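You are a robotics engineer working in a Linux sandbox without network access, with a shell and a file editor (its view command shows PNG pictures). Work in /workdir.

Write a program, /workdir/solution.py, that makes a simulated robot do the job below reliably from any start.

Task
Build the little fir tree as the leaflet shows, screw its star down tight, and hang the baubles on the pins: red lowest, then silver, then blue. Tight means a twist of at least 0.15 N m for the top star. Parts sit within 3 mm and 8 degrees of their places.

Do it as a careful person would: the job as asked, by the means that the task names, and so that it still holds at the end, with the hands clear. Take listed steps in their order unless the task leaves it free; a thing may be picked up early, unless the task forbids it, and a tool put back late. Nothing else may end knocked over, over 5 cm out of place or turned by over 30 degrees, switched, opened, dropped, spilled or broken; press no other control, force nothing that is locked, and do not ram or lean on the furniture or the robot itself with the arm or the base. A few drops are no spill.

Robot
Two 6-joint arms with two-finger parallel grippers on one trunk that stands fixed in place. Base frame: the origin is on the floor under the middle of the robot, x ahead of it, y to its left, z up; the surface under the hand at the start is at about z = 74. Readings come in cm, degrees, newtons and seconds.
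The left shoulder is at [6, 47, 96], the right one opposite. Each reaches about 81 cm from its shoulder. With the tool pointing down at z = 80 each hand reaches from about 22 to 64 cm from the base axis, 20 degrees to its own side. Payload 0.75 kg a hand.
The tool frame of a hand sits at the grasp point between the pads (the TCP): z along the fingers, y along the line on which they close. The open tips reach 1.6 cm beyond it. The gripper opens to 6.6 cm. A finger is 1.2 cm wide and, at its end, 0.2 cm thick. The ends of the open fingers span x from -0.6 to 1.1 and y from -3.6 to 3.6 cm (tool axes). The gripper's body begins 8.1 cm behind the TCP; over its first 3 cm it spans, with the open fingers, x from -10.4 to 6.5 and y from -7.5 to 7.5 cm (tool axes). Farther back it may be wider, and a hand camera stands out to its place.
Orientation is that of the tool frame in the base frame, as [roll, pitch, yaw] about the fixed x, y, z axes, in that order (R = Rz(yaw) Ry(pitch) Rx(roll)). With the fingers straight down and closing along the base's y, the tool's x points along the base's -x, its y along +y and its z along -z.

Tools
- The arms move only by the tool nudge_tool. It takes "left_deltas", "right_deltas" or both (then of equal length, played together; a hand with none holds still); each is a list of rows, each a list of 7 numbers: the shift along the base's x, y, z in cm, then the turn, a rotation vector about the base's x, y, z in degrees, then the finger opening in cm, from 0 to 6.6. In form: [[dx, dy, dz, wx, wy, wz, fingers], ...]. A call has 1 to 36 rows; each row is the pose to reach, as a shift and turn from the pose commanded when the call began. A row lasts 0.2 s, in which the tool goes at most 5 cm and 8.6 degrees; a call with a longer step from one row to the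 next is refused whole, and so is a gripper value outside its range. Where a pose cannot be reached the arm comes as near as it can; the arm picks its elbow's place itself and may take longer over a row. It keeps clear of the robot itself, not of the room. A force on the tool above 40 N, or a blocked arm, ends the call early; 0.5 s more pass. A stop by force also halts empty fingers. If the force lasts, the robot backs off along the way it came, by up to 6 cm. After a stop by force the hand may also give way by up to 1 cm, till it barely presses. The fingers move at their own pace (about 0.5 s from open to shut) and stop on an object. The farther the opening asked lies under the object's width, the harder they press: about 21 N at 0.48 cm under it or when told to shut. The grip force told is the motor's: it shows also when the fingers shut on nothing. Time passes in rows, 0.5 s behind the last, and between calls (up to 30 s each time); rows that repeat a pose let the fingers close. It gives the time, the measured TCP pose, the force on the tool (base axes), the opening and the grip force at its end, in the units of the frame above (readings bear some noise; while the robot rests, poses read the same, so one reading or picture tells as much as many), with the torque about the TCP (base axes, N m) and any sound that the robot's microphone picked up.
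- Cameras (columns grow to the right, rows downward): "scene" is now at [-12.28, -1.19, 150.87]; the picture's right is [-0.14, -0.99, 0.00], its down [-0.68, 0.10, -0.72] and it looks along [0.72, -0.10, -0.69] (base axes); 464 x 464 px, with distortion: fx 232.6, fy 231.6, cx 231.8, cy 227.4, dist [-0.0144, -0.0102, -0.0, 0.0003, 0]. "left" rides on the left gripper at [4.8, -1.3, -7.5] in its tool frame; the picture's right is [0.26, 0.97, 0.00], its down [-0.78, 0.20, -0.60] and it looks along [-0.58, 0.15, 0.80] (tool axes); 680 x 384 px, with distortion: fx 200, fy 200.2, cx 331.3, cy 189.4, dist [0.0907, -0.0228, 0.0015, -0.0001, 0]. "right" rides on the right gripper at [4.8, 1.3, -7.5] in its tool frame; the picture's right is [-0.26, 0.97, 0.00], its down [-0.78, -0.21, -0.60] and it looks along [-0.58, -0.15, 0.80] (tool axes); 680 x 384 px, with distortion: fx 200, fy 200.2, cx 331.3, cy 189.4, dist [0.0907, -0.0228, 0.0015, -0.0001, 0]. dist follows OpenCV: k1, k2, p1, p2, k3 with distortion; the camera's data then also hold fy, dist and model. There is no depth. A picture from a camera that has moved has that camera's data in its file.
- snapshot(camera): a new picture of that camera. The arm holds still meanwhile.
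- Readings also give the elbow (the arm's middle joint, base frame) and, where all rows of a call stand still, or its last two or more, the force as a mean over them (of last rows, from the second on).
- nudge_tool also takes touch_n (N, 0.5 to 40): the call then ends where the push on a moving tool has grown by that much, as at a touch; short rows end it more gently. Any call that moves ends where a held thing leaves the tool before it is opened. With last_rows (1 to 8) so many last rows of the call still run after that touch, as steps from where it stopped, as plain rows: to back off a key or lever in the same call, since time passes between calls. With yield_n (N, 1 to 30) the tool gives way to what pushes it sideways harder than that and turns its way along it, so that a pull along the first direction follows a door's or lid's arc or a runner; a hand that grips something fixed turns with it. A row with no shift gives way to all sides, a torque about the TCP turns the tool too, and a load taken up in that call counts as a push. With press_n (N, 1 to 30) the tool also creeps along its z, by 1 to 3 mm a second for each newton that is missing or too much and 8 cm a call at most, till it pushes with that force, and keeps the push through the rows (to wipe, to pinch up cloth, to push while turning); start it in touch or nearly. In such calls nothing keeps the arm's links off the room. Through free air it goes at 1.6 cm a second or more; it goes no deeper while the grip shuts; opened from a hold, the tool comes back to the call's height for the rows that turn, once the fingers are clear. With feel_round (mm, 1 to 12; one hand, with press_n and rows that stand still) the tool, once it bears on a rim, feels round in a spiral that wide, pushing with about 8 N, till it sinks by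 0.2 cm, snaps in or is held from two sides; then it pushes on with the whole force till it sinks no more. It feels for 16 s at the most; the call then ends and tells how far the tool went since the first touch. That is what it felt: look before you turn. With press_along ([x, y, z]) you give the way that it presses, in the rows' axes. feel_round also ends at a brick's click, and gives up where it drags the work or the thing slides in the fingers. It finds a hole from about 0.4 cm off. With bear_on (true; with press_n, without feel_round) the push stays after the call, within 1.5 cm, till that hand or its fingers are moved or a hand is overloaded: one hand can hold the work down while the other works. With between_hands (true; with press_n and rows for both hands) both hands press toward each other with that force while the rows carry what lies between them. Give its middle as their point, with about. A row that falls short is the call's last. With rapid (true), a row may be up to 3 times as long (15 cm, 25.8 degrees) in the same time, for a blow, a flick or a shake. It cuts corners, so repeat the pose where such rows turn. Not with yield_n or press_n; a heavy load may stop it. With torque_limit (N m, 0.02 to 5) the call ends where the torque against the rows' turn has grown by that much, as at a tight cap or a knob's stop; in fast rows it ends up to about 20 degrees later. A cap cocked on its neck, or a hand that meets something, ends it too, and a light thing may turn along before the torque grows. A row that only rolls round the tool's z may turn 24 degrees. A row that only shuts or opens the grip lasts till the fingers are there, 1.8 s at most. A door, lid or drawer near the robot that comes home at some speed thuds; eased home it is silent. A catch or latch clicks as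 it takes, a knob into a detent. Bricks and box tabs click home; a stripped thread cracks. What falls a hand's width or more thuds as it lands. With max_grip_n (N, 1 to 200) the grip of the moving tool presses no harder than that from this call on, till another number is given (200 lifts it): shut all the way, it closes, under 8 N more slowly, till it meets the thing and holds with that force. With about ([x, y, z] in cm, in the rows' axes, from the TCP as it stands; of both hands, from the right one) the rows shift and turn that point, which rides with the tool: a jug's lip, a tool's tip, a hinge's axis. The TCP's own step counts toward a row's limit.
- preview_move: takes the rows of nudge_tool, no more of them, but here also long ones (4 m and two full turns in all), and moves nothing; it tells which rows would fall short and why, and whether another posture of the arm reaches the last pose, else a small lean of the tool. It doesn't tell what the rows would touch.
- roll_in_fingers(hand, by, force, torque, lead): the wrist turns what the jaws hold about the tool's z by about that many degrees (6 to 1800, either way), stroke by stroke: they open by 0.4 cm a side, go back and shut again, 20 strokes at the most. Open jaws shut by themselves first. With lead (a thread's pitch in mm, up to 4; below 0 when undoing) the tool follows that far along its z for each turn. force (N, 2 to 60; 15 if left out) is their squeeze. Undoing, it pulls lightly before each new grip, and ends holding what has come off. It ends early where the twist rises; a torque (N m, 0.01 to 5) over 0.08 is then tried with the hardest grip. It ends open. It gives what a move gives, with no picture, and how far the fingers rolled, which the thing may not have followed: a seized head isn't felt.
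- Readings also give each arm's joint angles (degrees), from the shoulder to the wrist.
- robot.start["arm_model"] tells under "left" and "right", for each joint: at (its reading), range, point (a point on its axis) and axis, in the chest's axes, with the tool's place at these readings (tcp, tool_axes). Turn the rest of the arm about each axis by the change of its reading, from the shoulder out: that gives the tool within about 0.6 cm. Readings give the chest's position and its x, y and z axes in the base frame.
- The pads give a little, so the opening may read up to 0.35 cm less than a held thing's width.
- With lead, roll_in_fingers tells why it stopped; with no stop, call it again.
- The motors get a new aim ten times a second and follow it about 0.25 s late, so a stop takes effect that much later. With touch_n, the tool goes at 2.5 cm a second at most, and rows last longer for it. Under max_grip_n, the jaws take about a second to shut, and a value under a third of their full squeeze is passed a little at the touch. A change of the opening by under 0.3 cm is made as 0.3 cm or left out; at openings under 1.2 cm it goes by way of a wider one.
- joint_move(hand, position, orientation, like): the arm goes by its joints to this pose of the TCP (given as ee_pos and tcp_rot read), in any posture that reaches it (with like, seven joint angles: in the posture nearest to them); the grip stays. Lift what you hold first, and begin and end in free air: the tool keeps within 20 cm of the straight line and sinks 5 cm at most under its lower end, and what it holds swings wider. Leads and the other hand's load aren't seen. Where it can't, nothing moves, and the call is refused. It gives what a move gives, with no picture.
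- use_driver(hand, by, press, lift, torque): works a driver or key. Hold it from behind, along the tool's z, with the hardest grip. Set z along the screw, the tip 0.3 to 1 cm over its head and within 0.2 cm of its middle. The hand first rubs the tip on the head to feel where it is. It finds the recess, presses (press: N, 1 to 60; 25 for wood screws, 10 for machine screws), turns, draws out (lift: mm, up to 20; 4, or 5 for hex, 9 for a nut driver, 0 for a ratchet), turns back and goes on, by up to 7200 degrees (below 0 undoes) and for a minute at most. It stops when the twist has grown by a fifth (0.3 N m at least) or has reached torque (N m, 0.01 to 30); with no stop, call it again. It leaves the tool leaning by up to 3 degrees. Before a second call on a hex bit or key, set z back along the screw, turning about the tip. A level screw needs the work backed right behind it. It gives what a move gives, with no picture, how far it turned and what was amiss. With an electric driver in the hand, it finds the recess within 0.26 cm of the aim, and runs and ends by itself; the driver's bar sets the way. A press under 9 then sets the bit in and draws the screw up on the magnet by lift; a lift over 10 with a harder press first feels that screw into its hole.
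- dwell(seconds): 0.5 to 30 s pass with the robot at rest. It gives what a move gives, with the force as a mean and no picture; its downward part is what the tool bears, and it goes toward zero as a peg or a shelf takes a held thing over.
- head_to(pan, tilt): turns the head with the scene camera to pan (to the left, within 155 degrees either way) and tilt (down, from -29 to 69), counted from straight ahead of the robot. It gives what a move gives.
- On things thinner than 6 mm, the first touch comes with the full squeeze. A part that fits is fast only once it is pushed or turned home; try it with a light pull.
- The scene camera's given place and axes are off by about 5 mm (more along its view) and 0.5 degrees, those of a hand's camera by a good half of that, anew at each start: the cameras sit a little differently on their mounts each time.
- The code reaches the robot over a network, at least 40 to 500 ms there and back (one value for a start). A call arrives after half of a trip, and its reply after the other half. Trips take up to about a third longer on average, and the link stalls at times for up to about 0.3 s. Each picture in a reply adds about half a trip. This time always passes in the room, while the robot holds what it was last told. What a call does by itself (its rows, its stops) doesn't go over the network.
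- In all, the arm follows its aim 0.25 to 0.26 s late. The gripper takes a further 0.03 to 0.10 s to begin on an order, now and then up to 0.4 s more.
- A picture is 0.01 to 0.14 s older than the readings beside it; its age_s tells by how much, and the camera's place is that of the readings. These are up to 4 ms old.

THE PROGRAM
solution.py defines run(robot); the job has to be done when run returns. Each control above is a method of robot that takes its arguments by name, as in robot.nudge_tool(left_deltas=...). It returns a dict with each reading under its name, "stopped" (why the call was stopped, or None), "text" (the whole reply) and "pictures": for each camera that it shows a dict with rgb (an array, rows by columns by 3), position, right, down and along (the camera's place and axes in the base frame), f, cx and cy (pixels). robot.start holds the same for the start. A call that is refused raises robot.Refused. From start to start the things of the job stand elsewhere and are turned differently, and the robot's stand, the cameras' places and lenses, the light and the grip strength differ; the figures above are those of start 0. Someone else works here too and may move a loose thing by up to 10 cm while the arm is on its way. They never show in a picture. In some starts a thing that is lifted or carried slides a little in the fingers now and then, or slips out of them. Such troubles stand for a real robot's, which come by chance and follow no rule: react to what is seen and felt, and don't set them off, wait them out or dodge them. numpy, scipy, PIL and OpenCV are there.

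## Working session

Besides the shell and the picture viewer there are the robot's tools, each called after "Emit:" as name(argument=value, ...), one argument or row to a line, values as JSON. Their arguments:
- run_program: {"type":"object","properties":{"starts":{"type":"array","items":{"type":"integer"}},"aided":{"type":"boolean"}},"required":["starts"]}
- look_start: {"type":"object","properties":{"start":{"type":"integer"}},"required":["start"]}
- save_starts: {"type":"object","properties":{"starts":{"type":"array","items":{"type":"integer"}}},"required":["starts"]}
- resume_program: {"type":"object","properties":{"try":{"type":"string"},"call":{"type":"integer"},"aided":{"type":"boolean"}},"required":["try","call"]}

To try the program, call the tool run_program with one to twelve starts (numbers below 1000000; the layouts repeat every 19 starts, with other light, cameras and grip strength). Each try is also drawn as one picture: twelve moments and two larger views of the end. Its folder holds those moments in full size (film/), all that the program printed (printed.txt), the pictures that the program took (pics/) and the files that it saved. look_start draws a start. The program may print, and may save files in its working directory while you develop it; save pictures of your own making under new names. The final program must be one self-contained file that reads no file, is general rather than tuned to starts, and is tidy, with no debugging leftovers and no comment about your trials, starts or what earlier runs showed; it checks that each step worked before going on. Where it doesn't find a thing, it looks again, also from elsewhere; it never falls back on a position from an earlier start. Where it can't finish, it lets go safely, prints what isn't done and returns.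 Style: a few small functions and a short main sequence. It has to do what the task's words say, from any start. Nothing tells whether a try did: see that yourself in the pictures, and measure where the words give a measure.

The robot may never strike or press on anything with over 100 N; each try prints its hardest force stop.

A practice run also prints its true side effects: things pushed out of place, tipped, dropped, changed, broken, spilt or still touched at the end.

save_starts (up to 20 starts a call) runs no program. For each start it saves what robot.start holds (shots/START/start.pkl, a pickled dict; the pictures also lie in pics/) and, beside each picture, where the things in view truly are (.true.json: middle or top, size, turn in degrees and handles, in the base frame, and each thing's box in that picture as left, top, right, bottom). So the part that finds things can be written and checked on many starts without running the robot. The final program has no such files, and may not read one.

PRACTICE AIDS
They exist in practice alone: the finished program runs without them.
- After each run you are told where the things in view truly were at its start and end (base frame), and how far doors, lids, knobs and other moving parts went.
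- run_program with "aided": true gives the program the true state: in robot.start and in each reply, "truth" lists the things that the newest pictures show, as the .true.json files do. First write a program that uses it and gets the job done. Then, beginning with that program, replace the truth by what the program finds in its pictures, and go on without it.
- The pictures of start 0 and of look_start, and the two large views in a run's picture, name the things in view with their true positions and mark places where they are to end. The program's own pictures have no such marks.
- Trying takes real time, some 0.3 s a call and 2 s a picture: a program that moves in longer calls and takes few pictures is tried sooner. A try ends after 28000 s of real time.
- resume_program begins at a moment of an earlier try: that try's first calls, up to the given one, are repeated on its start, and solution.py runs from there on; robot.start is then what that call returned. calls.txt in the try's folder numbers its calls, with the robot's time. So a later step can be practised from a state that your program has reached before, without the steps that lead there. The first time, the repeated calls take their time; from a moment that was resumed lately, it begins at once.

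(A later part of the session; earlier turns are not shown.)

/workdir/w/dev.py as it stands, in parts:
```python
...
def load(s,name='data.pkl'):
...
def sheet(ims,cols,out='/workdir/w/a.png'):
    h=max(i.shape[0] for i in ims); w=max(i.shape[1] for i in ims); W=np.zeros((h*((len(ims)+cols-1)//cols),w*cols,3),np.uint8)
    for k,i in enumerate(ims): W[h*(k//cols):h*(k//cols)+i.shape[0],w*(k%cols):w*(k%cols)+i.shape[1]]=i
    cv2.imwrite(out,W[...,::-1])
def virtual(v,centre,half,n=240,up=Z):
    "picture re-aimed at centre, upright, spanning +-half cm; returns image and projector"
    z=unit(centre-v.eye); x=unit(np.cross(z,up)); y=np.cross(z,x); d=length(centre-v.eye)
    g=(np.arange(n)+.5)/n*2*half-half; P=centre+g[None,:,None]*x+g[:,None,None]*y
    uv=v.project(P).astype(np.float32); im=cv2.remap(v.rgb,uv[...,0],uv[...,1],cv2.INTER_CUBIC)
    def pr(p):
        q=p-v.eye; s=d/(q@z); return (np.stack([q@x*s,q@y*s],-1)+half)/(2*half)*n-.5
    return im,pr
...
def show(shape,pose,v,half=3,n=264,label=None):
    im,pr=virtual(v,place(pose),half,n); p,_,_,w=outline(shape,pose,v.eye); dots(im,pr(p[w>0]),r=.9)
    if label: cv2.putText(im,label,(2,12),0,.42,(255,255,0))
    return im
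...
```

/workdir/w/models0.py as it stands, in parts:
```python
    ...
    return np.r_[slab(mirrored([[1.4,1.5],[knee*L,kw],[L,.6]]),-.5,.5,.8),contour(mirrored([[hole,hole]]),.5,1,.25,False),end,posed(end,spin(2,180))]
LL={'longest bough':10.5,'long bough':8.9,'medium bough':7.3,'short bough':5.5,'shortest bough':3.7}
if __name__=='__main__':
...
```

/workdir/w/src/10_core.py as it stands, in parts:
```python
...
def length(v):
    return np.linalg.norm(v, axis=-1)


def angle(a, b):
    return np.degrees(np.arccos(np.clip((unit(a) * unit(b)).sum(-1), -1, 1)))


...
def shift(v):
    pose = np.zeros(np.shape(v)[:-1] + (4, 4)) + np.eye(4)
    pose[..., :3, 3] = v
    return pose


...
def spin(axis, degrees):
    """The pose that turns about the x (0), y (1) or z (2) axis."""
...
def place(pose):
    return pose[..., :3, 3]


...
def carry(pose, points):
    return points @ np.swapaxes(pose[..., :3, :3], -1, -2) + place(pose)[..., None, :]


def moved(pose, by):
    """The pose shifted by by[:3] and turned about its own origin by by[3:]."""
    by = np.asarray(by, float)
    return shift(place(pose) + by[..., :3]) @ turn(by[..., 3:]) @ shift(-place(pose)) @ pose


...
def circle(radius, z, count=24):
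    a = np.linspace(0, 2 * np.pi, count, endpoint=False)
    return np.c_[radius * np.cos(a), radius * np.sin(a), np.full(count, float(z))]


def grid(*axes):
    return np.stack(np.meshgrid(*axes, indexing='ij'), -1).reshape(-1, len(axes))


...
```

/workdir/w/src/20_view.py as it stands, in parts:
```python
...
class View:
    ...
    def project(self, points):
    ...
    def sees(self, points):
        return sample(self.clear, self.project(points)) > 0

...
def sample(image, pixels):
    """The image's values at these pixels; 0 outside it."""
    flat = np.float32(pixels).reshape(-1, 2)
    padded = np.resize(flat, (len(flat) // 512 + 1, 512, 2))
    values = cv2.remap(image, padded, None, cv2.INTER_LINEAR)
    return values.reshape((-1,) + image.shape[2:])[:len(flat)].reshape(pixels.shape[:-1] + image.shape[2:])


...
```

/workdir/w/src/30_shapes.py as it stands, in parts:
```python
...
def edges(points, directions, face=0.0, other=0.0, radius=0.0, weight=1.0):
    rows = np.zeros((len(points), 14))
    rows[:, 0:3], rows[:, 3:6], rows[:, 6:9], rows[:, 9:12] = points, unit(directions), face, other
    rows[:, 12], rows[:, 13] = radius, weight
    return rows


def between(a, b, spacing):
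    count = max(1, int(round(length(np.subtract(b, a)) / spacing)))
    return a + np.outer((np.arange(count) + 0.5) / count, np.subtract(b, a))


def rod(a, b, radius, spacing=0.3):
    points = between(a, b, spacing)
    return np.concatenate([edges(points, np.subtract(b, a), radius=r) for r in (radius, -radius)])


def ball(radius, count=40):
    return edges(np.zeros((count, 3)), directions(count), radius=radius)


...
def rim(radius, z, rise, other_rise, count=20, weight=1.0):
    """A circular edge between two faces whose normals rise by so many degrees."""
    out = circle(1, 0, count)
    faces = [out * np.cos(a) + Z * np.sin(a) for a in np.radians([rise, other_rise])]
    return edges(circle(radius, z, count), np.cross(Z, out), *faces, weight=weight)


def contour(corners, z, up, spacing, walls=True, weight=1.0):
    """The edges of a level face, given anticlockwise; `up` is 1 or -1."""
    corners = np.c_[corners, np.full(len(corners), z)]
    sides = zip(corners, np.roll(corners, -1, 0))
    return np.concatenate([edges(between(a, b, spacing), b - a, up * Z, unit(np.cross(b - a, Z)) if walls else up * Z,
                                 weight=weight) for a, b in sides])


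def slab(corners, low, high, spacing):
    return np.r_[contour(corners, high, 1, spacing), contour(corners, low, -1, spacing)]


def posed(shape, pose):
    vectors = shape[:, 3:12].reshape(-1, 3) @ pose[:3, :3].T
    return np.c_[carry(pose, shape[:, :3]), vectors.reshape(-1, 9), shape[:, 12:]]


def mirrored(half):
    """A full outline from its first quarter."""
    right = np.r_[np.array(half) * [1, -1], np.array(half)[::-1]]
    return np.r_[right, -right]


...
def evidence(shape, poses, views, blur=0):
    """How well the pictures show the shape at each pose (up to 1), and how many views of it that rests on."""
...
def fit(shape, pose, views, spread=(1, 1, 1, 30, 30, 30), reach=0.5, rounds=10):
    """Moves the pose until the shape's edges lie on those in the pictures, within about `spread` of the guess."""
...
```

View /workdir/w/a.png

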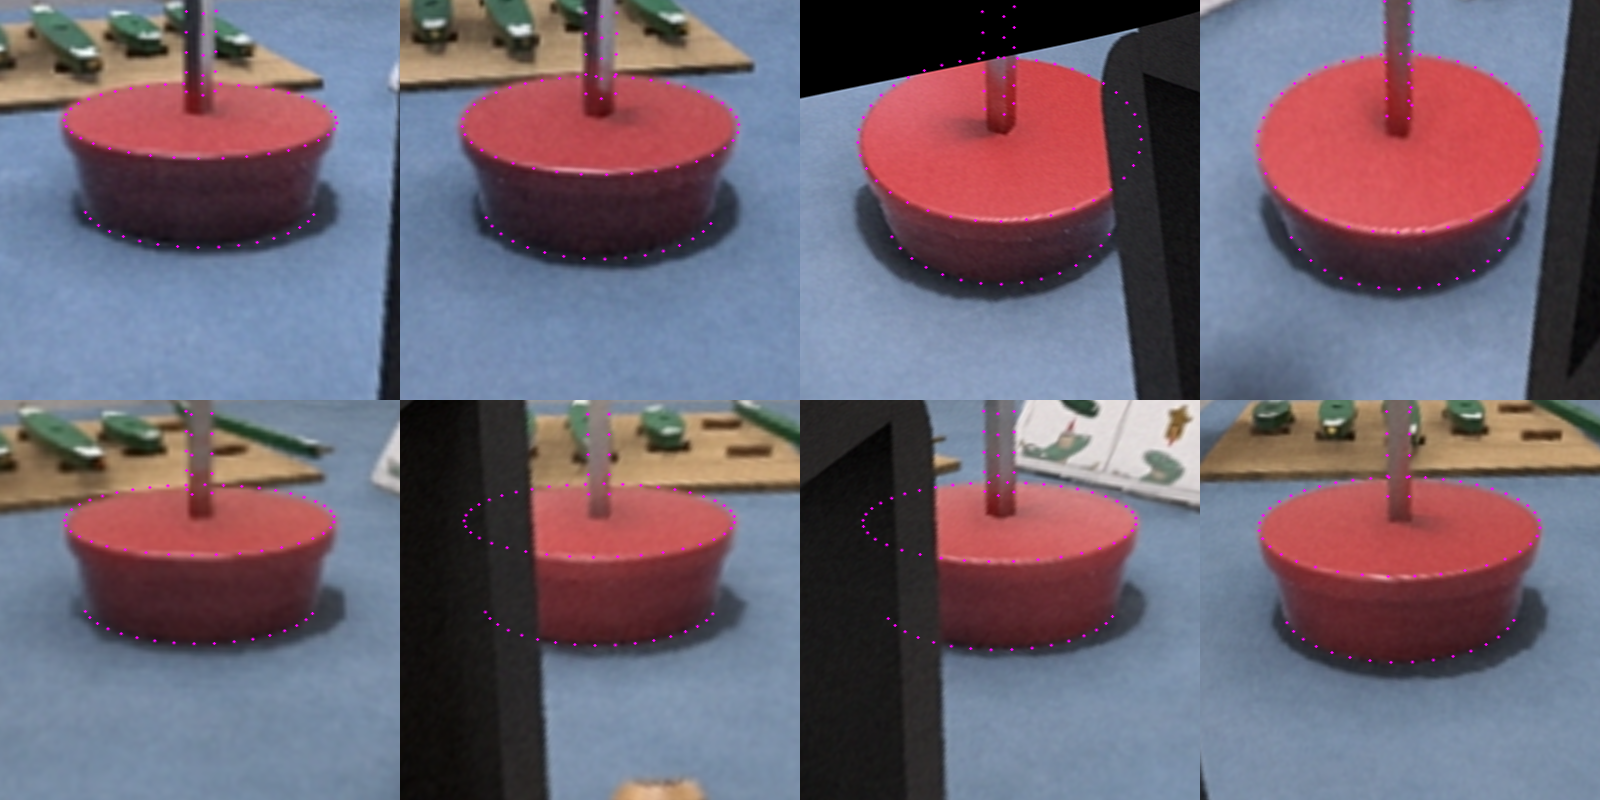

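```bash
cd /workdir && cat > w/src/40_kinds.py <<'E'


# ------------------------------------------------------------------- parts

TABLE, BOARD = 74.0, 74.8
POT, POST, STUD = 4.0, 18.2, 19.8
STAR_FOOT, RING = 2.75, 2.4


class Kind:
    """A sort of part, with z along the way it stands on the tree.

    shape: its edges; blob: edges that look alike however it is turned; tint: its colour as
    log(red / green), log(blue / green); core: points of that colour; balls: balls that cover it;
    rise: how far it reaches from its origin along the post; lean: how far from upright it may be found.
    """

    def __init__(self, name, tint, shape, blob, core, balls, rise=0.0, lean=180):
        self.name, self.tint, self.shape, self.blob = name, np.array(tint), shape, blob
        self.core, self.balls, self.rise, self.lean = np.array(core, float), np.array(balls, float), rise, lean

    def likeness(self, tints):
        return np.exp(-(length(tints - self.tint) / (0.17 + 0.3 * length(self.tint))) ** 2)


def with_radius(points, radius):
    return np.c_[points, np.broadcast_to(radius, len(points))]


def stand_kind():
    square = mirrored([[0.444, 0.444]])
    post = [edges(between([x, y, 5], [x, y, POST], 0.8), Z, np.sign(x) * X, np.sign(y) * Y) for x, y in square]
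    pot = rim(5.85, POT - 0.08, 0, 90, 40)
    top = [contour(square, POST, 1, 0.3), rod(18.8 * Z, 19.6 * Z, 0.28, 0.15), rim(0.2, STUD, 90, 45, 8)]
    balls = np.r_[with_radius(between(POT * Z, STUD * Z, 0.8), 0.6), with_radius(circle(4.9, 3, 24), 1.1),
                  with_radius(np.r_[circle(3.1, 2.5, 12), circle(1.2, 2.5, 4)], 1.6)]
    return Kind('stand', (0.84, 0.03), np.concatenate([pot] + post + top), pot, circle(4, POT, 8), balls, lean=0)


def sleeve_kind():
    ends = [np.r_[rim(0.65, 1.3 * s, 90 * s, 90 * s, 16), rim(1.5, 1.3 * s, 90 * s, 0, 24)] for s in (1, -1)]
    balls = with_radius(np.r_[circle(0.9, 0.7, 8), circle(0.9, -0.7, 8)], 0.75)
    return Kind('sleeve', (0.33, -0.22), np.concatenate([rod(-1.3 * Z, 1.3 * Z, 1.5)] + ends), ball(1.65),
                circle(1, 0, 4), balls, rise=1.3)


def bead_kind():
    ends = [np.r_[rim(0.65, 0.9 * s, 90 * s, 90 * s, 16, 1.5), rim(0.95, 0.9 * s, 90 * s, 40 * s, weight=0.6),
                  rim(1.25, 0.485 * s, 40 * s, 0, weight=0.8)] for s in (1, -1)]
    return Kind('bead', (0.25, -0.32), np.concatenate([rod(-0.48 * Z, 0.48 * Z, 1.25)] + ends), ball(1.25),
                circle(0.9, 0, 4), with_radius(circle(0.4, 0, 6), 0.9), rise=0.9)


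def bough_kind(name, reach, pinned):
    widths = np.array([[1.4, 1.5], [0.6 * reach, 1.26], [reach, 0.6]])
    snow = [[0.8 * reach, 0], [0.714 * reach, -0.84], [reach - 0.15, -0.5], [reach - 0.15, 0.5], [0.714 * reach, 0.84]]
    end = contour(snow, 0.5, 1, 0.4, walls=False)
    along = np.linspace(0.5 - reach, reach - 0.5, int(2 * reach))
    inset = np.interp(np.abs(along), *widths.T) - 0.55
    balls = with_radius(np.concatenate([np.c_[along, side * inset, 0 * along] for side in (-1, 1)]), 0.62)
    if pinned:
        pin = [reach + 0.2, 0, -0.04], [reach + 1.7, 0, 0.5]
        end = np.r_[end, rod(*pin, 0.135, 0.4)]
        balls = np.r_[balls, with_radius(np.r_[between(*pin, 0.4), between(*pin, 0.4) * [-1, 1, 1]], 0.25)]
    hole = contour(mirrored([[0.47, 0.47]]), 0.5, 1, 0.25, walls=False)
    shape = np.r_[slab(mirrored(widths), -0.5, 0.5, 0.8), hole, end, posed(end, spin(2, 180))]
    kind = Kind(name, (-0.4, -0.22), shape, rim(0.52, 0.5, 90, 90, 16), circle(1, 0.3, 6), balls, rise=0.5, lean=30)
    kind.reach = reach
    return kind


def star_kind():
    corners = circle(1, 0, 20)[(5 + 2 * np.arange(10)) % 20, :2] * np.tile([[2.3], [1.15]], (5, 1))
    plate = posed(slab(corners, -0.4, 0.4, 0.38), spin(0, 90))
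    plate = plate[(plate[:, 2] > -1) | (np.abs(plate[:, 0]) > 1.22)]
    collar = np.r_[rim(1.2, 0, -90, 0, 24), rim(1.2, 1.2, 0, 45, 24, 0.6), rod(0.1 * Z, 1.1 * Z, 1.2), rim(0.31, 0, -90, -90, 10)]
    points = np.c_[corners[::2, 0], np.zeros(5), corners[::2, 1]]
    balls = np.r_[with_radius(0.85 * points, 0.45), with_radius(0.4 * points, 0.7), with_radius(circle(0.6, -2.15, 6), 0.7)]
    return Kind('star', (0.2, -0.9), np.r_[plate, posed(collar, shift(-STAR_FOOT * Z))], ball(1.4),
                np.r_[0.5 * points, [-2 * Z]], balls, rise=STAR_FOOT)


def bauble_kind(colour, tint):
    loop = circle(1, 0, 20)
    ring = np.concatenate([edges(0.75 * loop, np.cross(Z, loop), radius=r) for r in (0.09, -0.09)])
    shape = np.r_[ball(1.29), rod(1.3 * Z, 1.6 * Z, 0.375, 0.15), rim(0.375, 1.6, 90, 0, 10), posed(ring, shift(RING * Z) @ spin(1, 90))]
    balls = np.r_[[[0, 0, 0, 1.3]], with_radius(carry(shift(RING * Z) @ spin(1, 90), circle(0.65, 0, 8)), 0.25)]
    return Kind(colour + ' bauble', tint, shape, ball(1.29), circle(0.8, 0, 4), balls)


STAND, SLEEVE, BEAD, STAR = stand_kind(), sleeve_kind(), bead_kind(), star_kind()
BOUGHS = [bough_kind('longest bough', 10.5, True), bough_kind('long bough', 8.9, True), bough_kind('medium bough', 7.3, True),
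          bough_kind('short bough', 5.5, False), bough_kind('shortest bough', 3.7, False)]
BAUBLES = [bauble_kind('red', (1.9, 0.2)), bauble_kind('silver', (0.07, -0.02)), bauble_kind('blue', (-0.86, 0.54))]
STACK = [SLEEVE, BOUGHS[0], BEAD, BOUGHS[1], BEAD, BOUGHS[2], BEAD, BOUGHS[3], BEAD, BOUGHS[4]]
E
cat > w/src/45_find.py <<'E'


# ----------------------------------------------------------------- finding

RANDOM = np.random.default_rng(0)


def nearest(views, point, count=6):
    return sorted((view for view in views if view.sees(point)), key=lambda view: length(view.eye - point))[:count]


def tints_at(points, views):
    """The colour that most pictures show at each point; NaN where none does."""
    seen = []
    for view in views:
        colours = sample(view.colours, view.project(points))
        shown = (colours[..., 3] > 0.99) & (length(points - view.eye) < 45)
        seen.append(np.where(shown[..., None], np.log((colours[..., [0, 2]] + 8) / (colours[..., [1]] + 8)), np.nan))
    ranked = np.sort(seen, 0)
    return np.take_along_axis(ranked, np.isfinite(ranked).sum(0, keepdims=True) // 2, 0)[0]


def merit(kind, pose, views):
    """How well the pictures bear out such a part at this pose: about 0.6 if true, 0.1 if not."""
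    if not views:
        return 0.0
    likeness = np.nan_to_num(kind.likeness(tints_at(carry(pose, kind.core), views))).mean()
    return evidence(kind.shape, pose, views)[0] * min(1.0, likeness / 0.4)


def random_turns(count, lean=180):
    tilt = np.degrees(np.arccos(RANDOM.uniform(-1, 1, count))) if lean == 180 else lean * RANDOM.random(count) ** 2
    first, last = RANDOM.uniform(0, 360, (2, count))
    return spin(2, first) @ spin(1, tilt) @ spin(2, last)


def settle(kind, poses, views, spread):
    """The pose that fits best, searched from these guesses; `spread` tells which ways it may vary."""
    for scatter in (1.0, 0.5):
        best = poses[np.argsort(-evidence(kind.shape, poses, views, blur=2)[0])[:8]]
        steps = RANDOM.normal(size=(120, 6)) * np.minimum(spread, [0.25] * 3 + [10] * 3) * scatter
        poses = np.r_[best, moved(np.tile(best, (15, 1, 1)), steps)]
    best = poses[np.argsort(-evidence(kind.shape, poses, views, blur=2)[0])[:2]]
    return max((fit(kind.shape, pose, views, spread) for pose in best), key=lambda pose: evidence(kind.shape, pose, views)[0])


def peaks(kind, spots, views):
    """The spots that look most like the middle of such a part, the best first."""
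    tiles, scores = np.unique(spots[:, :2] // 6, axis=0, return_inverse=True)[1].ravel(), np.zeros(len(spots))
    for tile in range(tiles.max() + 1):
        members = np.flatnonzero(tiles == tile)
        close = nearest(views, spots[members].mean(0), 8)
        if close:
            likeness = np.nan_to_num(kind.likeness(tints_at(spots[members, None] + kind.core, close))).mean(1)
            members, likeness = members[likeness > 0.25], likeness[likeness > 0.25]
            if len(members):
                scores[members] = np.minimum(likeness, 0.6) * evidence(kind.blob, shift(spots[members]), close, blur=2)[0]
    while scores.max() > 0.02:
        spot = spots[scores.argmax()]
        scores[length(spots - spot) < 1.8] = 0
        yield spot


def search(kind, spots, views, wanted, taken=()):
    """Up to `wanted` poses of such parts near these spots, apart from the places already taken."""
    found = []
    spread = (1, 1, 1, 30, 30, 30) if kind.lean else (1, 1, 0.3, 0.3, 0.3, 30)
    fresh = (spot for spot in peaks(kind, spots, views) if all(length(spot - other) > 1.5 for other in taken))
    for spot in itertools.islice(fresh, wanted + 6):
        close = nearest(views, spot + kind.core.mean(0))
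        pose = settle(kind, shift(spot + RANDOM.normal(size=(500, 3)) * 0.15) @ random_turns(500, kind.lean), close, spread)
        if all(length(place(pose) - place(other)) > 1.5 for _, other in found):
            found.append((merit(kind, pose, close), pose))
        if sum(score > 0.45 for score, _ in found) == wanted:
            break
    return sorted(found, key=lambda entry: -entry[0])
E
cat > w/t2.py <<'E'
exec(open('/workdir/w/dev.py').read())
RG=pickle.load(open('w/rigid.pkl','rb'))
for s in map(int,sys.argv[1:]):
    D,arms,views=load(s); views=[v for v in views if v.tag in('survey','post')]; taken=[]; print('start',s)
    TR=[(t['name'],carry(RG[s],np.array([t['centre']]))[0],t['tilt']) for t in D['truth']]
    for kind,n in [(STAND,1),(STAR,1)]+[(k,2) for k in BAUBLES]+[(k,1) for k in BOUGHS]+[(SLEEVE,1),(BEAD,4)]:
        t0=time.time()
        ys=np.arange(-25,30,.5) if kind is STAND else np.arange(5,58,.5) if kind in BOUGHS else np.arange(-56,10,.5)
        spots=grid(np.arange(22,76,.5),ys,[74.] if kind is STAND else np.arange(74.6,77.3,.5))
        f=search(kind,spots,views,n,taken); taken+=[place(T) for _,T in f[:n]]
        def nm(T):
            t=min(TR,key=lambda t:length((t[1]-place(T))[:2])); return f'{t[0][:8]} {length((t[1]-place(T))[:2]):.1f} t{t[2]}/{angle(T[:3,2],Z):.0f}'
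        print(f'{kind.name:15s}{time.time()-t0:5.1f}',*[f'| {e:.2f} {nm(T)}' for e,T in f[:n+2]])
E
export OMP_NUM_THREADS=1 OPENBLAS_NUM_THREADS=1; (python w/t2.py 0 > w/o1.txt &  python w/t2.py 13 > w/o2.txt; wait); cat w/o1.txt w/o2.txt
```

```text
start 0
stand            1.9 | 0.61 tree sta 0.1 t0/0
star             2.9 | 0.19 blue rin 8.9 t79/49 | 0.18 silver r 7.1 t0/22 | 0.15 silver r 10.3 t0/32
red bauble       2.2 | 0.44 red ring 1.0 t112/113 | 0.40 red ring 0.0 t0/93 | 0.26 red ring 2.1 t112/111 | 0.16 red ring 1.7 t0/161
silver bauble    4.8 | 0.43 silver r 0.0 t0/109 | 0.38 spacer b 10.7 t0/91 | 0.37 silver r 0.1 t0/102 | 0.31 tree sta 16.9 t0/85
blue bauble      1.4 | 0.46 blue rin 0.1 t0/136 | 0.40 blue rin 0.9 t79/98 | 0.12 blue rin 0.8 t0/99
longest bough    1.4 | 0.47 long bou 0.1 t26/25
long bough       2.1 | 0.45 medium b 0.0 t0/2 | 0.24 short bo 0.4 t0/24 | 0.18 shortest 0.1 t0/12
medium bough     2.2 | 0.49 longest  0.1 t0/2 | 0.29 short bo 0.2 t0/25 | 0.22 shortest 0.1 t0/17
short bough      2.6 | 0.45 short bo 0.1 t0/16 | 0.29 shortest 0.0 t0/4 | 0.22 longest  1.2 t0/45
shortest bough   1.1 | 0.65 shortest 0.1 t0/1
sleeve           3.6 | 0.46 spacer b 0.4 t0/18 | 0.45 trunk sl 0.4 t90/90
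bead             4.2 | 0.65 spacer b 0.1 t0/175 | 0.64 spacer b 0.0 t0/0 | 0.58 spacer b 0.1 t0/179 | 0.56 spacer b 0.0 t0/1 | 0.29 trunk sl 0.7 t90/67
start 13
stand            1.8 | 0.62 tree sta 0.1 t0/0
star             3.0 | 0.34 spacer b 4.8 t0/76 | 0.16 spacer b 6.7 t0/95 | 0.14 spacer b 3.7 t0/89
red bauble       2.2 | 0.45 red ring 0.1 t0/113 | 0.44 red ring 0.0 t0/129 | 0.02 red ring 2.5 t0/53
silver bauble    4.7 | 0.42 silver r 1.0 t83/92 | 0.36 silver r 0.0 t0/142 | 0.25 spacer b 9.2 t0/61 | 0.24 spacer b 18.0 t0/117
blue bauble      1.6 | 0.54 blue rin 0.9 t111/114 | 0.41 spacer b 7.2 t0/132
longest bough    1.4 | 0.66 longest  0.1 t0/1
long bough       2.1 | 0.67 long bou 0.0 t0/1 | 0.39 medium b 0.1 t0/1 | 0.26 short bo 0.2 t0/17
medium bough     1.5 | 0.67 medium b 0.1 t0/1 | 0.36 short bo 0.1 t0/4
short bough      1.1 | 0.68 short bo 0.0 t0/0
shortest bough   1.1 | 0.70 shortest 0.1 t0/0
sleeve           3.0 | 0.62 trunk sl 0.0 t0/180
bead             3.8 | 0.65 spacer b 0.0 t0/179 | 0.63 spacer b 0.0 t0/0 | 0.63 spacer b 0.0 t0/180 | 0.61 spacer b 0.0 t0/178
```

```bash
cd /workdir && python - <<'E'
import re
p='w/src/40_kinds.py'; s=open(p).read()
s=s.replace('''    shape: its edges; blob: edges that look alike however it is turned; tint: its colour as
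    log(red / green), log(blue / green); core: points of that colour; balls: balls that cover it;
    rise: how far it reaches from its origin along the post; lean: how far from upright it may be found.
    """

    def __init__(self, name, tint, shape, blob, core, balls, rise=0.0, lean=180):
        self.name, self.tint, self.shape, self.blob = name, np.array(tint), shape, blob
        self.core, self.balls, self.rise, self.lean = np.array(core, float), np.array(balls, float), rise, lean
''','''    tint: its colour as log(red / green), log(blue / green); shape: its edges; blob: edges that look
    alike however it lies; core: points of its colour; balls: balls that cover it; tilts: the ways it
    may lie; rise: how far it reaches from its origin along the post.
    """

    def __init__(self, name, tint, shape, blob, core, balls, tilts, rise=0.0):
        self.name, self.tint, self.shape, self.blob = name, np.array(tint), shape, blob
        self.core, self.balls, self.tilts, self.rise = core, balls, tilts, rise
''')
s=s.replace("circle(4, POT, 8), balls, lean=0)","circle(4, POT, 8), balls, [0])")
s=s.replace("circle(1, 0, 4), balls, rise=1.3)","circle(1, 0, 4), balls, [0, 90], 1.3)")
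s=s.replace("0.9), rise=0.9)","0.9), [0, 90], 0.9)")
s=s.replace("balls, rise=0.5, lean=30)","balls, [0, 0, 18], 0.5)")
s=s.replace("""ball(1.4),
                np.r_[0.5 * points, [-2 * Z]], balls, rise=STAR_FOOT)""","""None,
                0.4 * points, balls, [0, 95, 100, 105], STAR_FOOT)""")
s=s.replace("circle(0.8, 0, 4), balls)","circle(0.8, 0, 4), balls, [0, 85, 110])")
open(p,'w').write(s)
p='w/src/45_find.py'; s=open(p).read()
s=s[:s.index('def random_turns')]+'''def settle(kind, poses, views, spread):
    """The pose that fits best, searched from these guesses; `spread` tells which ways it may vary."""
    for blur in (2, 2, 1):
        best = poses[np.argsort(-evidence(kind.shape, poses, views, blur)[0])[:8]]
        scatter = np.minimum(spread, [0.3] * 3 + [14] * 3) * RANDOM.random((96, 2)).repeat(3, 1)
        poses = np.r_[best, moved(np.tile(best, (12, 1, 1)), RANDOM.normal(size=(96, 6)) * scatter)]
    fitted = np.array([fit(kind.shape, pose, views, spread, reach=0.3) for pose in best[:2]])
    return fitted[evidence(kind.shape, fitted, views)[0].argmax()]


def peaks(kind, spots, views):
    """The spots that look most like the middle of such a part, the best first."""
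    tiles, scores = np.unique(spots[:, :2] // 6, axis=0, return_inverse=True)[1].ravel(), np.zeros(len(spots))
    core = kind.core if kind.blob is not None else circle(1, 0, 6)
    for tile in range(tiles.max() + 1):
        members = np.flatnonzero(tiles == tile)
        close = nearest(views, spots[members].mean(0), 8)
        if close:
            scores[members] = np.nan_to_num(kind.likeness(tints_at(spots[members, None] + core, close))).mean(1)
            scores[scores < 0.25 * (tiles == tile)] = 0
            members = members[scores[members] > 0]
            if len(members) and kind.blob is not None:
                scores[members] = np.minimum(scores[members], 0.6) * evidence(kind.blob, shift(spots[members]), close, 2)[0]
    while scores.max() > 0.02:
        spot = spots[scores.argmax()]
        scores[length(spots - spot) < 2.2] = 0
        yield spot


def identify(kind, spot, views, count=600):
    """The merit and the pose of such a part at about this spot, however it lies."""
    close = nearest(views, spot + kind.core.mean(0))
    spread, scatter = (LEVEL, 0) if kind is STAND else (FREE, 8)
    if kind.blob is None:
        spot = spot + RANDOM.normal(size=(count, 3)) * 0.25
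    else:
        spot = place(fit(kind.blob, shift(spot), close, (0.3, 0.3, 0.3, 0.1, 0.1, 0.1), rounds=4))
    first, last = RANDOM.uniform(0, 360, (2, count))
    tilt = RANDOM.choice(kind.tilts, count) + RANDOM.normal(size=count) * scatter
    pose = settle(kind, shift(spot) @ spin(2, first) @ spin(1, tilt) @ spin(2, last), close, spread)
    return merit(kind, pose, close), pose


def census(kinds, spots, views, taken=()):
    """Looks for these parts at the spots, away from the places taken. Returns (kind, pose) of those it finds."""
    wanted, taken, guesses, found = list(kinds), list(taken), [], []

    def free(point):
        return all(length(point - other) > 1.8 for other in taken)

    def accept(least):
        for score, kind, pose in sorted(guesses, key=lambda guess: -guess[0]):
            if score > least and kind in wanted and free(place(pose)):
                wanted.remove(kind)
                taken.append(place(pose))
                found.append((kind, pose, score))

    for kind in dict.fromkeys(kinds):
        for spot in itertools.islice(filter(free, peaks(kind, spots, views)), kinds.count(kind) + 6):
            score, pose = identify(kind, spot, views)
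            guesses.append((score, kind, pose))
            accept(SURE)
            if kind not in wanted:
                break
    accept(LIKELY)
    return found
'''
s=s.replace("RANDOM = np.random.default_rng(0)\n","RANDOM = np.random.default_rng(0)\nSURE, LIKELY = 0.53, 0.33\nFREE, LEVEL = (1, 1, 1, 30, 30, 30), (1, 1, 0.3, 0.3, 0.3, 30)\n")
open(p,'w').write(s)
E
cat > w/t2.py <<'E'
exec(open('/workdir/w/dev.py').read())
RG=pickle.load(open('w/rigid.pkl','rb'))
for s in map(int,sys.argv[1:]):
    D,arms,views=load(s); views=[v for v in views if v.tag in('survey','post')]; t0=time.time()
    TR=[(t['name'],carry(RG[s],np.array([t['centre']]))[0],t['tilt']) for t in D['truth']]
    xs,zs=np.arange(22,76,.5),np.arange(74.6,77.3,.5)
    F=census([STAND],grid(xs,np.arange(-25,30,.5),[74.]),views)+census(BOUGHS,grid(xs,np.arange(5,58,.5),zs),views)+census([STAR]+BAUBLES*2+[BEAD]*4+[SLEEVE],grid(xs,np.arange(-56,10,.5),zs),views)
    o=[]
    for k,T,e in F:
        c=place(T)+(T[:3,2] if 'bauble' in k.name else 0); t=min(TR,key=lambda t:length((t[1]-c)[:2])); d=length((t[1]-c)[:2]); a=angle(T[:3,2],Z); 
        ok=d<.5 and k.name.split()[0] in t[0].split() and (abs(a-t[2])<8 or k in(BEAD,SLEEVE) and abs(180-a-t[2])<8)
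        o.append(f'{k.name[:3]}{e*100:.0f}'+('' if ok or k is STAR else f'[{t[0][:9]} {d:.1f} {t[2]}/{a:.0f}]'))
    print(s,len(F),f'{time.time()-t0:.0f}s',*o,flush=True); pickle.dump([(k.name,T) for k,T,e in F],open(f'w/found{s}.pkl','wb'))
E
export OMP_NUM_THREADS=1 OPENBLAS_NUM_THREADS=1; (python w/t2.py 0 1 2 3 4 5 6 7 8 9 > w/o1.txt &  python w/t2.py 10 11 12 13 14 15 16 17 18 > w/o2.txt; wait); cat w/o1.txt w/o2.txt
```

```text
0 18 30s sta61 lon64 lon69 med64 sho64 sho48[short bou 0.3 0/9] sta58 blu54 bea65 bea64 bea59 bea56 sle53 red50 red47[red ring  1.7 112/109] blu42[blue ring 1.5 79/73] sil41 sil40[silver ri 1.0 0/106]
1 18 28s sta58 lon69 lon71 med68 sho72 sho73 sta66 bea61 bea66 bea55 bea58 sle71 red52 sil50 blu45[blue ring 1.8 64/73] blu44[spacer be 5.7 0/107] red44[red ring  0.7 0/133] sil36
2 18 37s sta64 lon67 lon71 med72 sho72 sho76 sta60 blu56 bea67 bea73 bea58 sle73 red52 red51 blu50 sil46 bea39[spacer be 0.0 90/12] sil38
3 18 31s sta61 lon68 med69 sho72 sho72 lon52[long boug 0.2 0/11] sta56 bea71 bea59 bea61 bea66 sle67 red50[red ring  0.9 0/111] red49[red ring  1.0 0/106] blu48[blue ring 1.0 0/94] blu42[blue ring 5.5 0/1] sil38 sil36[silver ri 0.9 0/109]
4 18 33s sta61 lon67[parts boa 0.0 0/0] lon73 med69 sho74 sho72 sta62 red58 bea66 bea65 sle77 red47 blu45 bea45[spacer be 0.1 90/10] blu45 sil41 sil38[silver ri 0.4 27/109] bea35[spacer be 0.1 54/26]
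5 16 30s sta61 lon67 lon73 med72 sho72 sho73 sta54 red57 blu53 bea58 bea61 bea57 bea58 sle63 blu47 red41[red ring  0.8 0/123]
6 17 31s sta59 lon67 lon70 med66 sho72 sho72 sta54 blu54 bea67 bea74 bea67 bea67 sle77 sil51 red48 blu42[blue ring 10.0 0/99] red41[red ring  1.0 0/106]
7 18 34s sta56 lon62 lon64 med66 sho67 sho70 bea71 bea61 bea63 sle75 red49[red ring  0.9 84/98] blu45[blue ring 1.1 74/107] blu45 bea44[spacer be 0.2 90/16] red43[red ring  0.9 0/113] sta42 sil40 sil38
8 18 29s sta57 lon63 lon63 med66 sho66 sho68 bea71 bea67 bea62 bea57 sle75 red50 red48[red ring  1.9 111/112] sta48 blu45 blu42[silver ri 6.4 0/122] sil36[silver ri 0.1 108/90] sil33[spacer be 0.9 180/145]
9 18 29s sta57 lon66 lon70 med66 sho73 sho70 sta58 bea65 bea62 bea60 bea61 sle75 blu51 blu51[blue ring 0.9 0/116] red50[red ring  0.9 0/115] red50 sil36[tree stan 22.4 0/107] sil36
10 17 29s sta57 lon63 lon64 med62 sho63 sho69 bea73 bea59 bea61 bea59 sle75 red49 blu48 sil48[silver ri 1.0 0/98] red47 blu44[silver ri 5.6 0/100] sil37[silver ri 0.9 0/109]
11 18 29s sta55 lon58 lon53 med60 sho58 sho60 blu53[blue ring 8.0 0/1] bea72 bea65 bea61 bea55 sle65 red47 red46 sil45 sil42 sta38 blu34[blue ring 0.8 0/130]
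12 15 29s sta58 lon62 lon65 med66 sho68 sho68 bea60 bea58 bea61 bea60 sle75 red52 red48 blu41[red ring  9.5 0/116] sil37[silver ri 1.2 0/89]
13 18 29s sta62 lon66 lon67 med67 sho68 sho70 sta57 red54 red54 blu53 bea63 bea64 bea60 bea63 sle62 sil42 sil41[silver ri 0.2 83/99] blu40[spacer be 7.8 0/134]
14 17 35s sta58 lon67 lon67 med66 sho69 sho74 bea65 bea68 bea62 bea66 sle72 red51 sta47 red45[red ring  0.9 0/95] blu44[silver ri 7.9 108/1] blu42[blue ring 1.0 0/86] sil41
15 17 35s sta60 lon65 lon71 med69 sho68 sho71 sta58 red55 bea66 bea65 bea63 bea60 sle73 blu52 red51 blu50[spacer be 7.5 0/88] sil45[silver ri 1.0 0/98]
16 17 32s sta59 lon67 lon72 med70 sho72 sho76 bea70 bea65 bea60 bea58 sle64 sta51 red48 blu47[spacer be 10.7 0/106] blu47 red46[red ring  1.0 0/106] sil40[silver ri 0.9 0/109]
17 15 34s lon66 lon69 med64 sho73 sho71 blu54 bea67 bea70 bea72 bea69 sle67 blu51[spacer be 8.2 180/108] red49[red ring  1.0 0/113] red46[red ring  0.5 68/115] sta40
18 17 34s sta60 lon66 lon68 med68 sho60[short bou 0.3 0/9] sho71 bea60 sle73 sta52 red50[red ring  0.9 0/108] red48 bea46[spacer be 0.1 90/7] blu45[blue ring 0.8 0/128] blu45[silver ri 4.6 0/111] bea44[spacer be 0.1 90/10] bea40[spacer be 0.1 54/25] sil38[silver ri 0.9 2/105]
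```

```bash
cd /workdir && cat > w/t3.py <<'E'
exec(open('/workdir/w/dev.py').read())
RG=pickle.load(open('w/rigid.pkl','rb')); ims=[]
for s,name,tilt in [(3,'red',0),(3,'silver',0),(9,'blue',0),(2,'bead',90),(18,'bead',90),(4,'bead',54)]:
    D,arms,views=load(s); views=[v for v in views if v.tag in('survey','post')]
    t=[t for t in D['truth'] if name in t['name'] and t['tilt']==tilt][0]; c=carry(RG[s],np.array([t['centre']]))[0]
    kind=BEAD if name=='bead' else [k for k in BAUBLES if name in k.name][0]
    if kind is not BEAD: c=c-Z
    vs=nearest(views,c); e,T=identify(kind,c,views)
    P=shift(c)@spin(2,np.arange(0,360,10.))@spin(1,tilt); A=fit(kind.shape,P[evidence(kind.shape,P,vs,1)[0].argmax()],vs)
    print(s,name,[[round(evidence(kind.shape,Q,vs,b)[0],2) for b in (0,1,2)] for Q in (T,A)],angle(T[:3,2],Z),angle(A[:3,2],Z))
    for v in vs[:3]: ims+= [virtual(v,place(A),3.5,200)[0]]
    for v in vs[:2]: ims+= [show(kind.shape,T,v,3.5,200)]
    for v in vs[:3]: ims+= [show(kind.shape,A,v,3.5,200)]
sheet(ims,8)
E
python w/t3.py
```

```text
3 red [[np.float64(0.53), np.float64(0.47), np.float64(0.37)], [np.float64(0.48), np.float64(0.4), np.float64(0.3)]] 104.91455414564271 0.3972679029560119
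3 silver [[np.float64(0.37), np.float64(0.29), np.float64(0.21)], [np.float64(0.38), np.float64(0.3), np.float64(0.21)]] 0.2503318646339555 0.2880862286355315
9 blue [[np.float64(0.5), np.float64(0.44), np.float64(0.34)], [np.float64(0.46), np.float64(0.39), np.float64(0.29)]] 109.01931083278946 1.1404984195236394
2 bead [[np.float64(0.46), np.float64(0.39), np.float64(0.28)], [np.float64(0.45), np.float64(0.39), np.float64(0.28)]] 89.2906354117843 89.03108312730745
18 bead [[np.float64(0.46), np.float64(0.43), np.float64(0.36)], [np.float64(0.45), np.float64(0.38), np.float64(0.29)]] 6.985433624338573 89.24512791440402
4 bead [[np.float64(0.52), np.float64(0.43), np.float64(0.31)], [np.float64(0.52), np.float64(0.43), np.float64(0.32)]] 126.54137350332196 53.653018406118434
```

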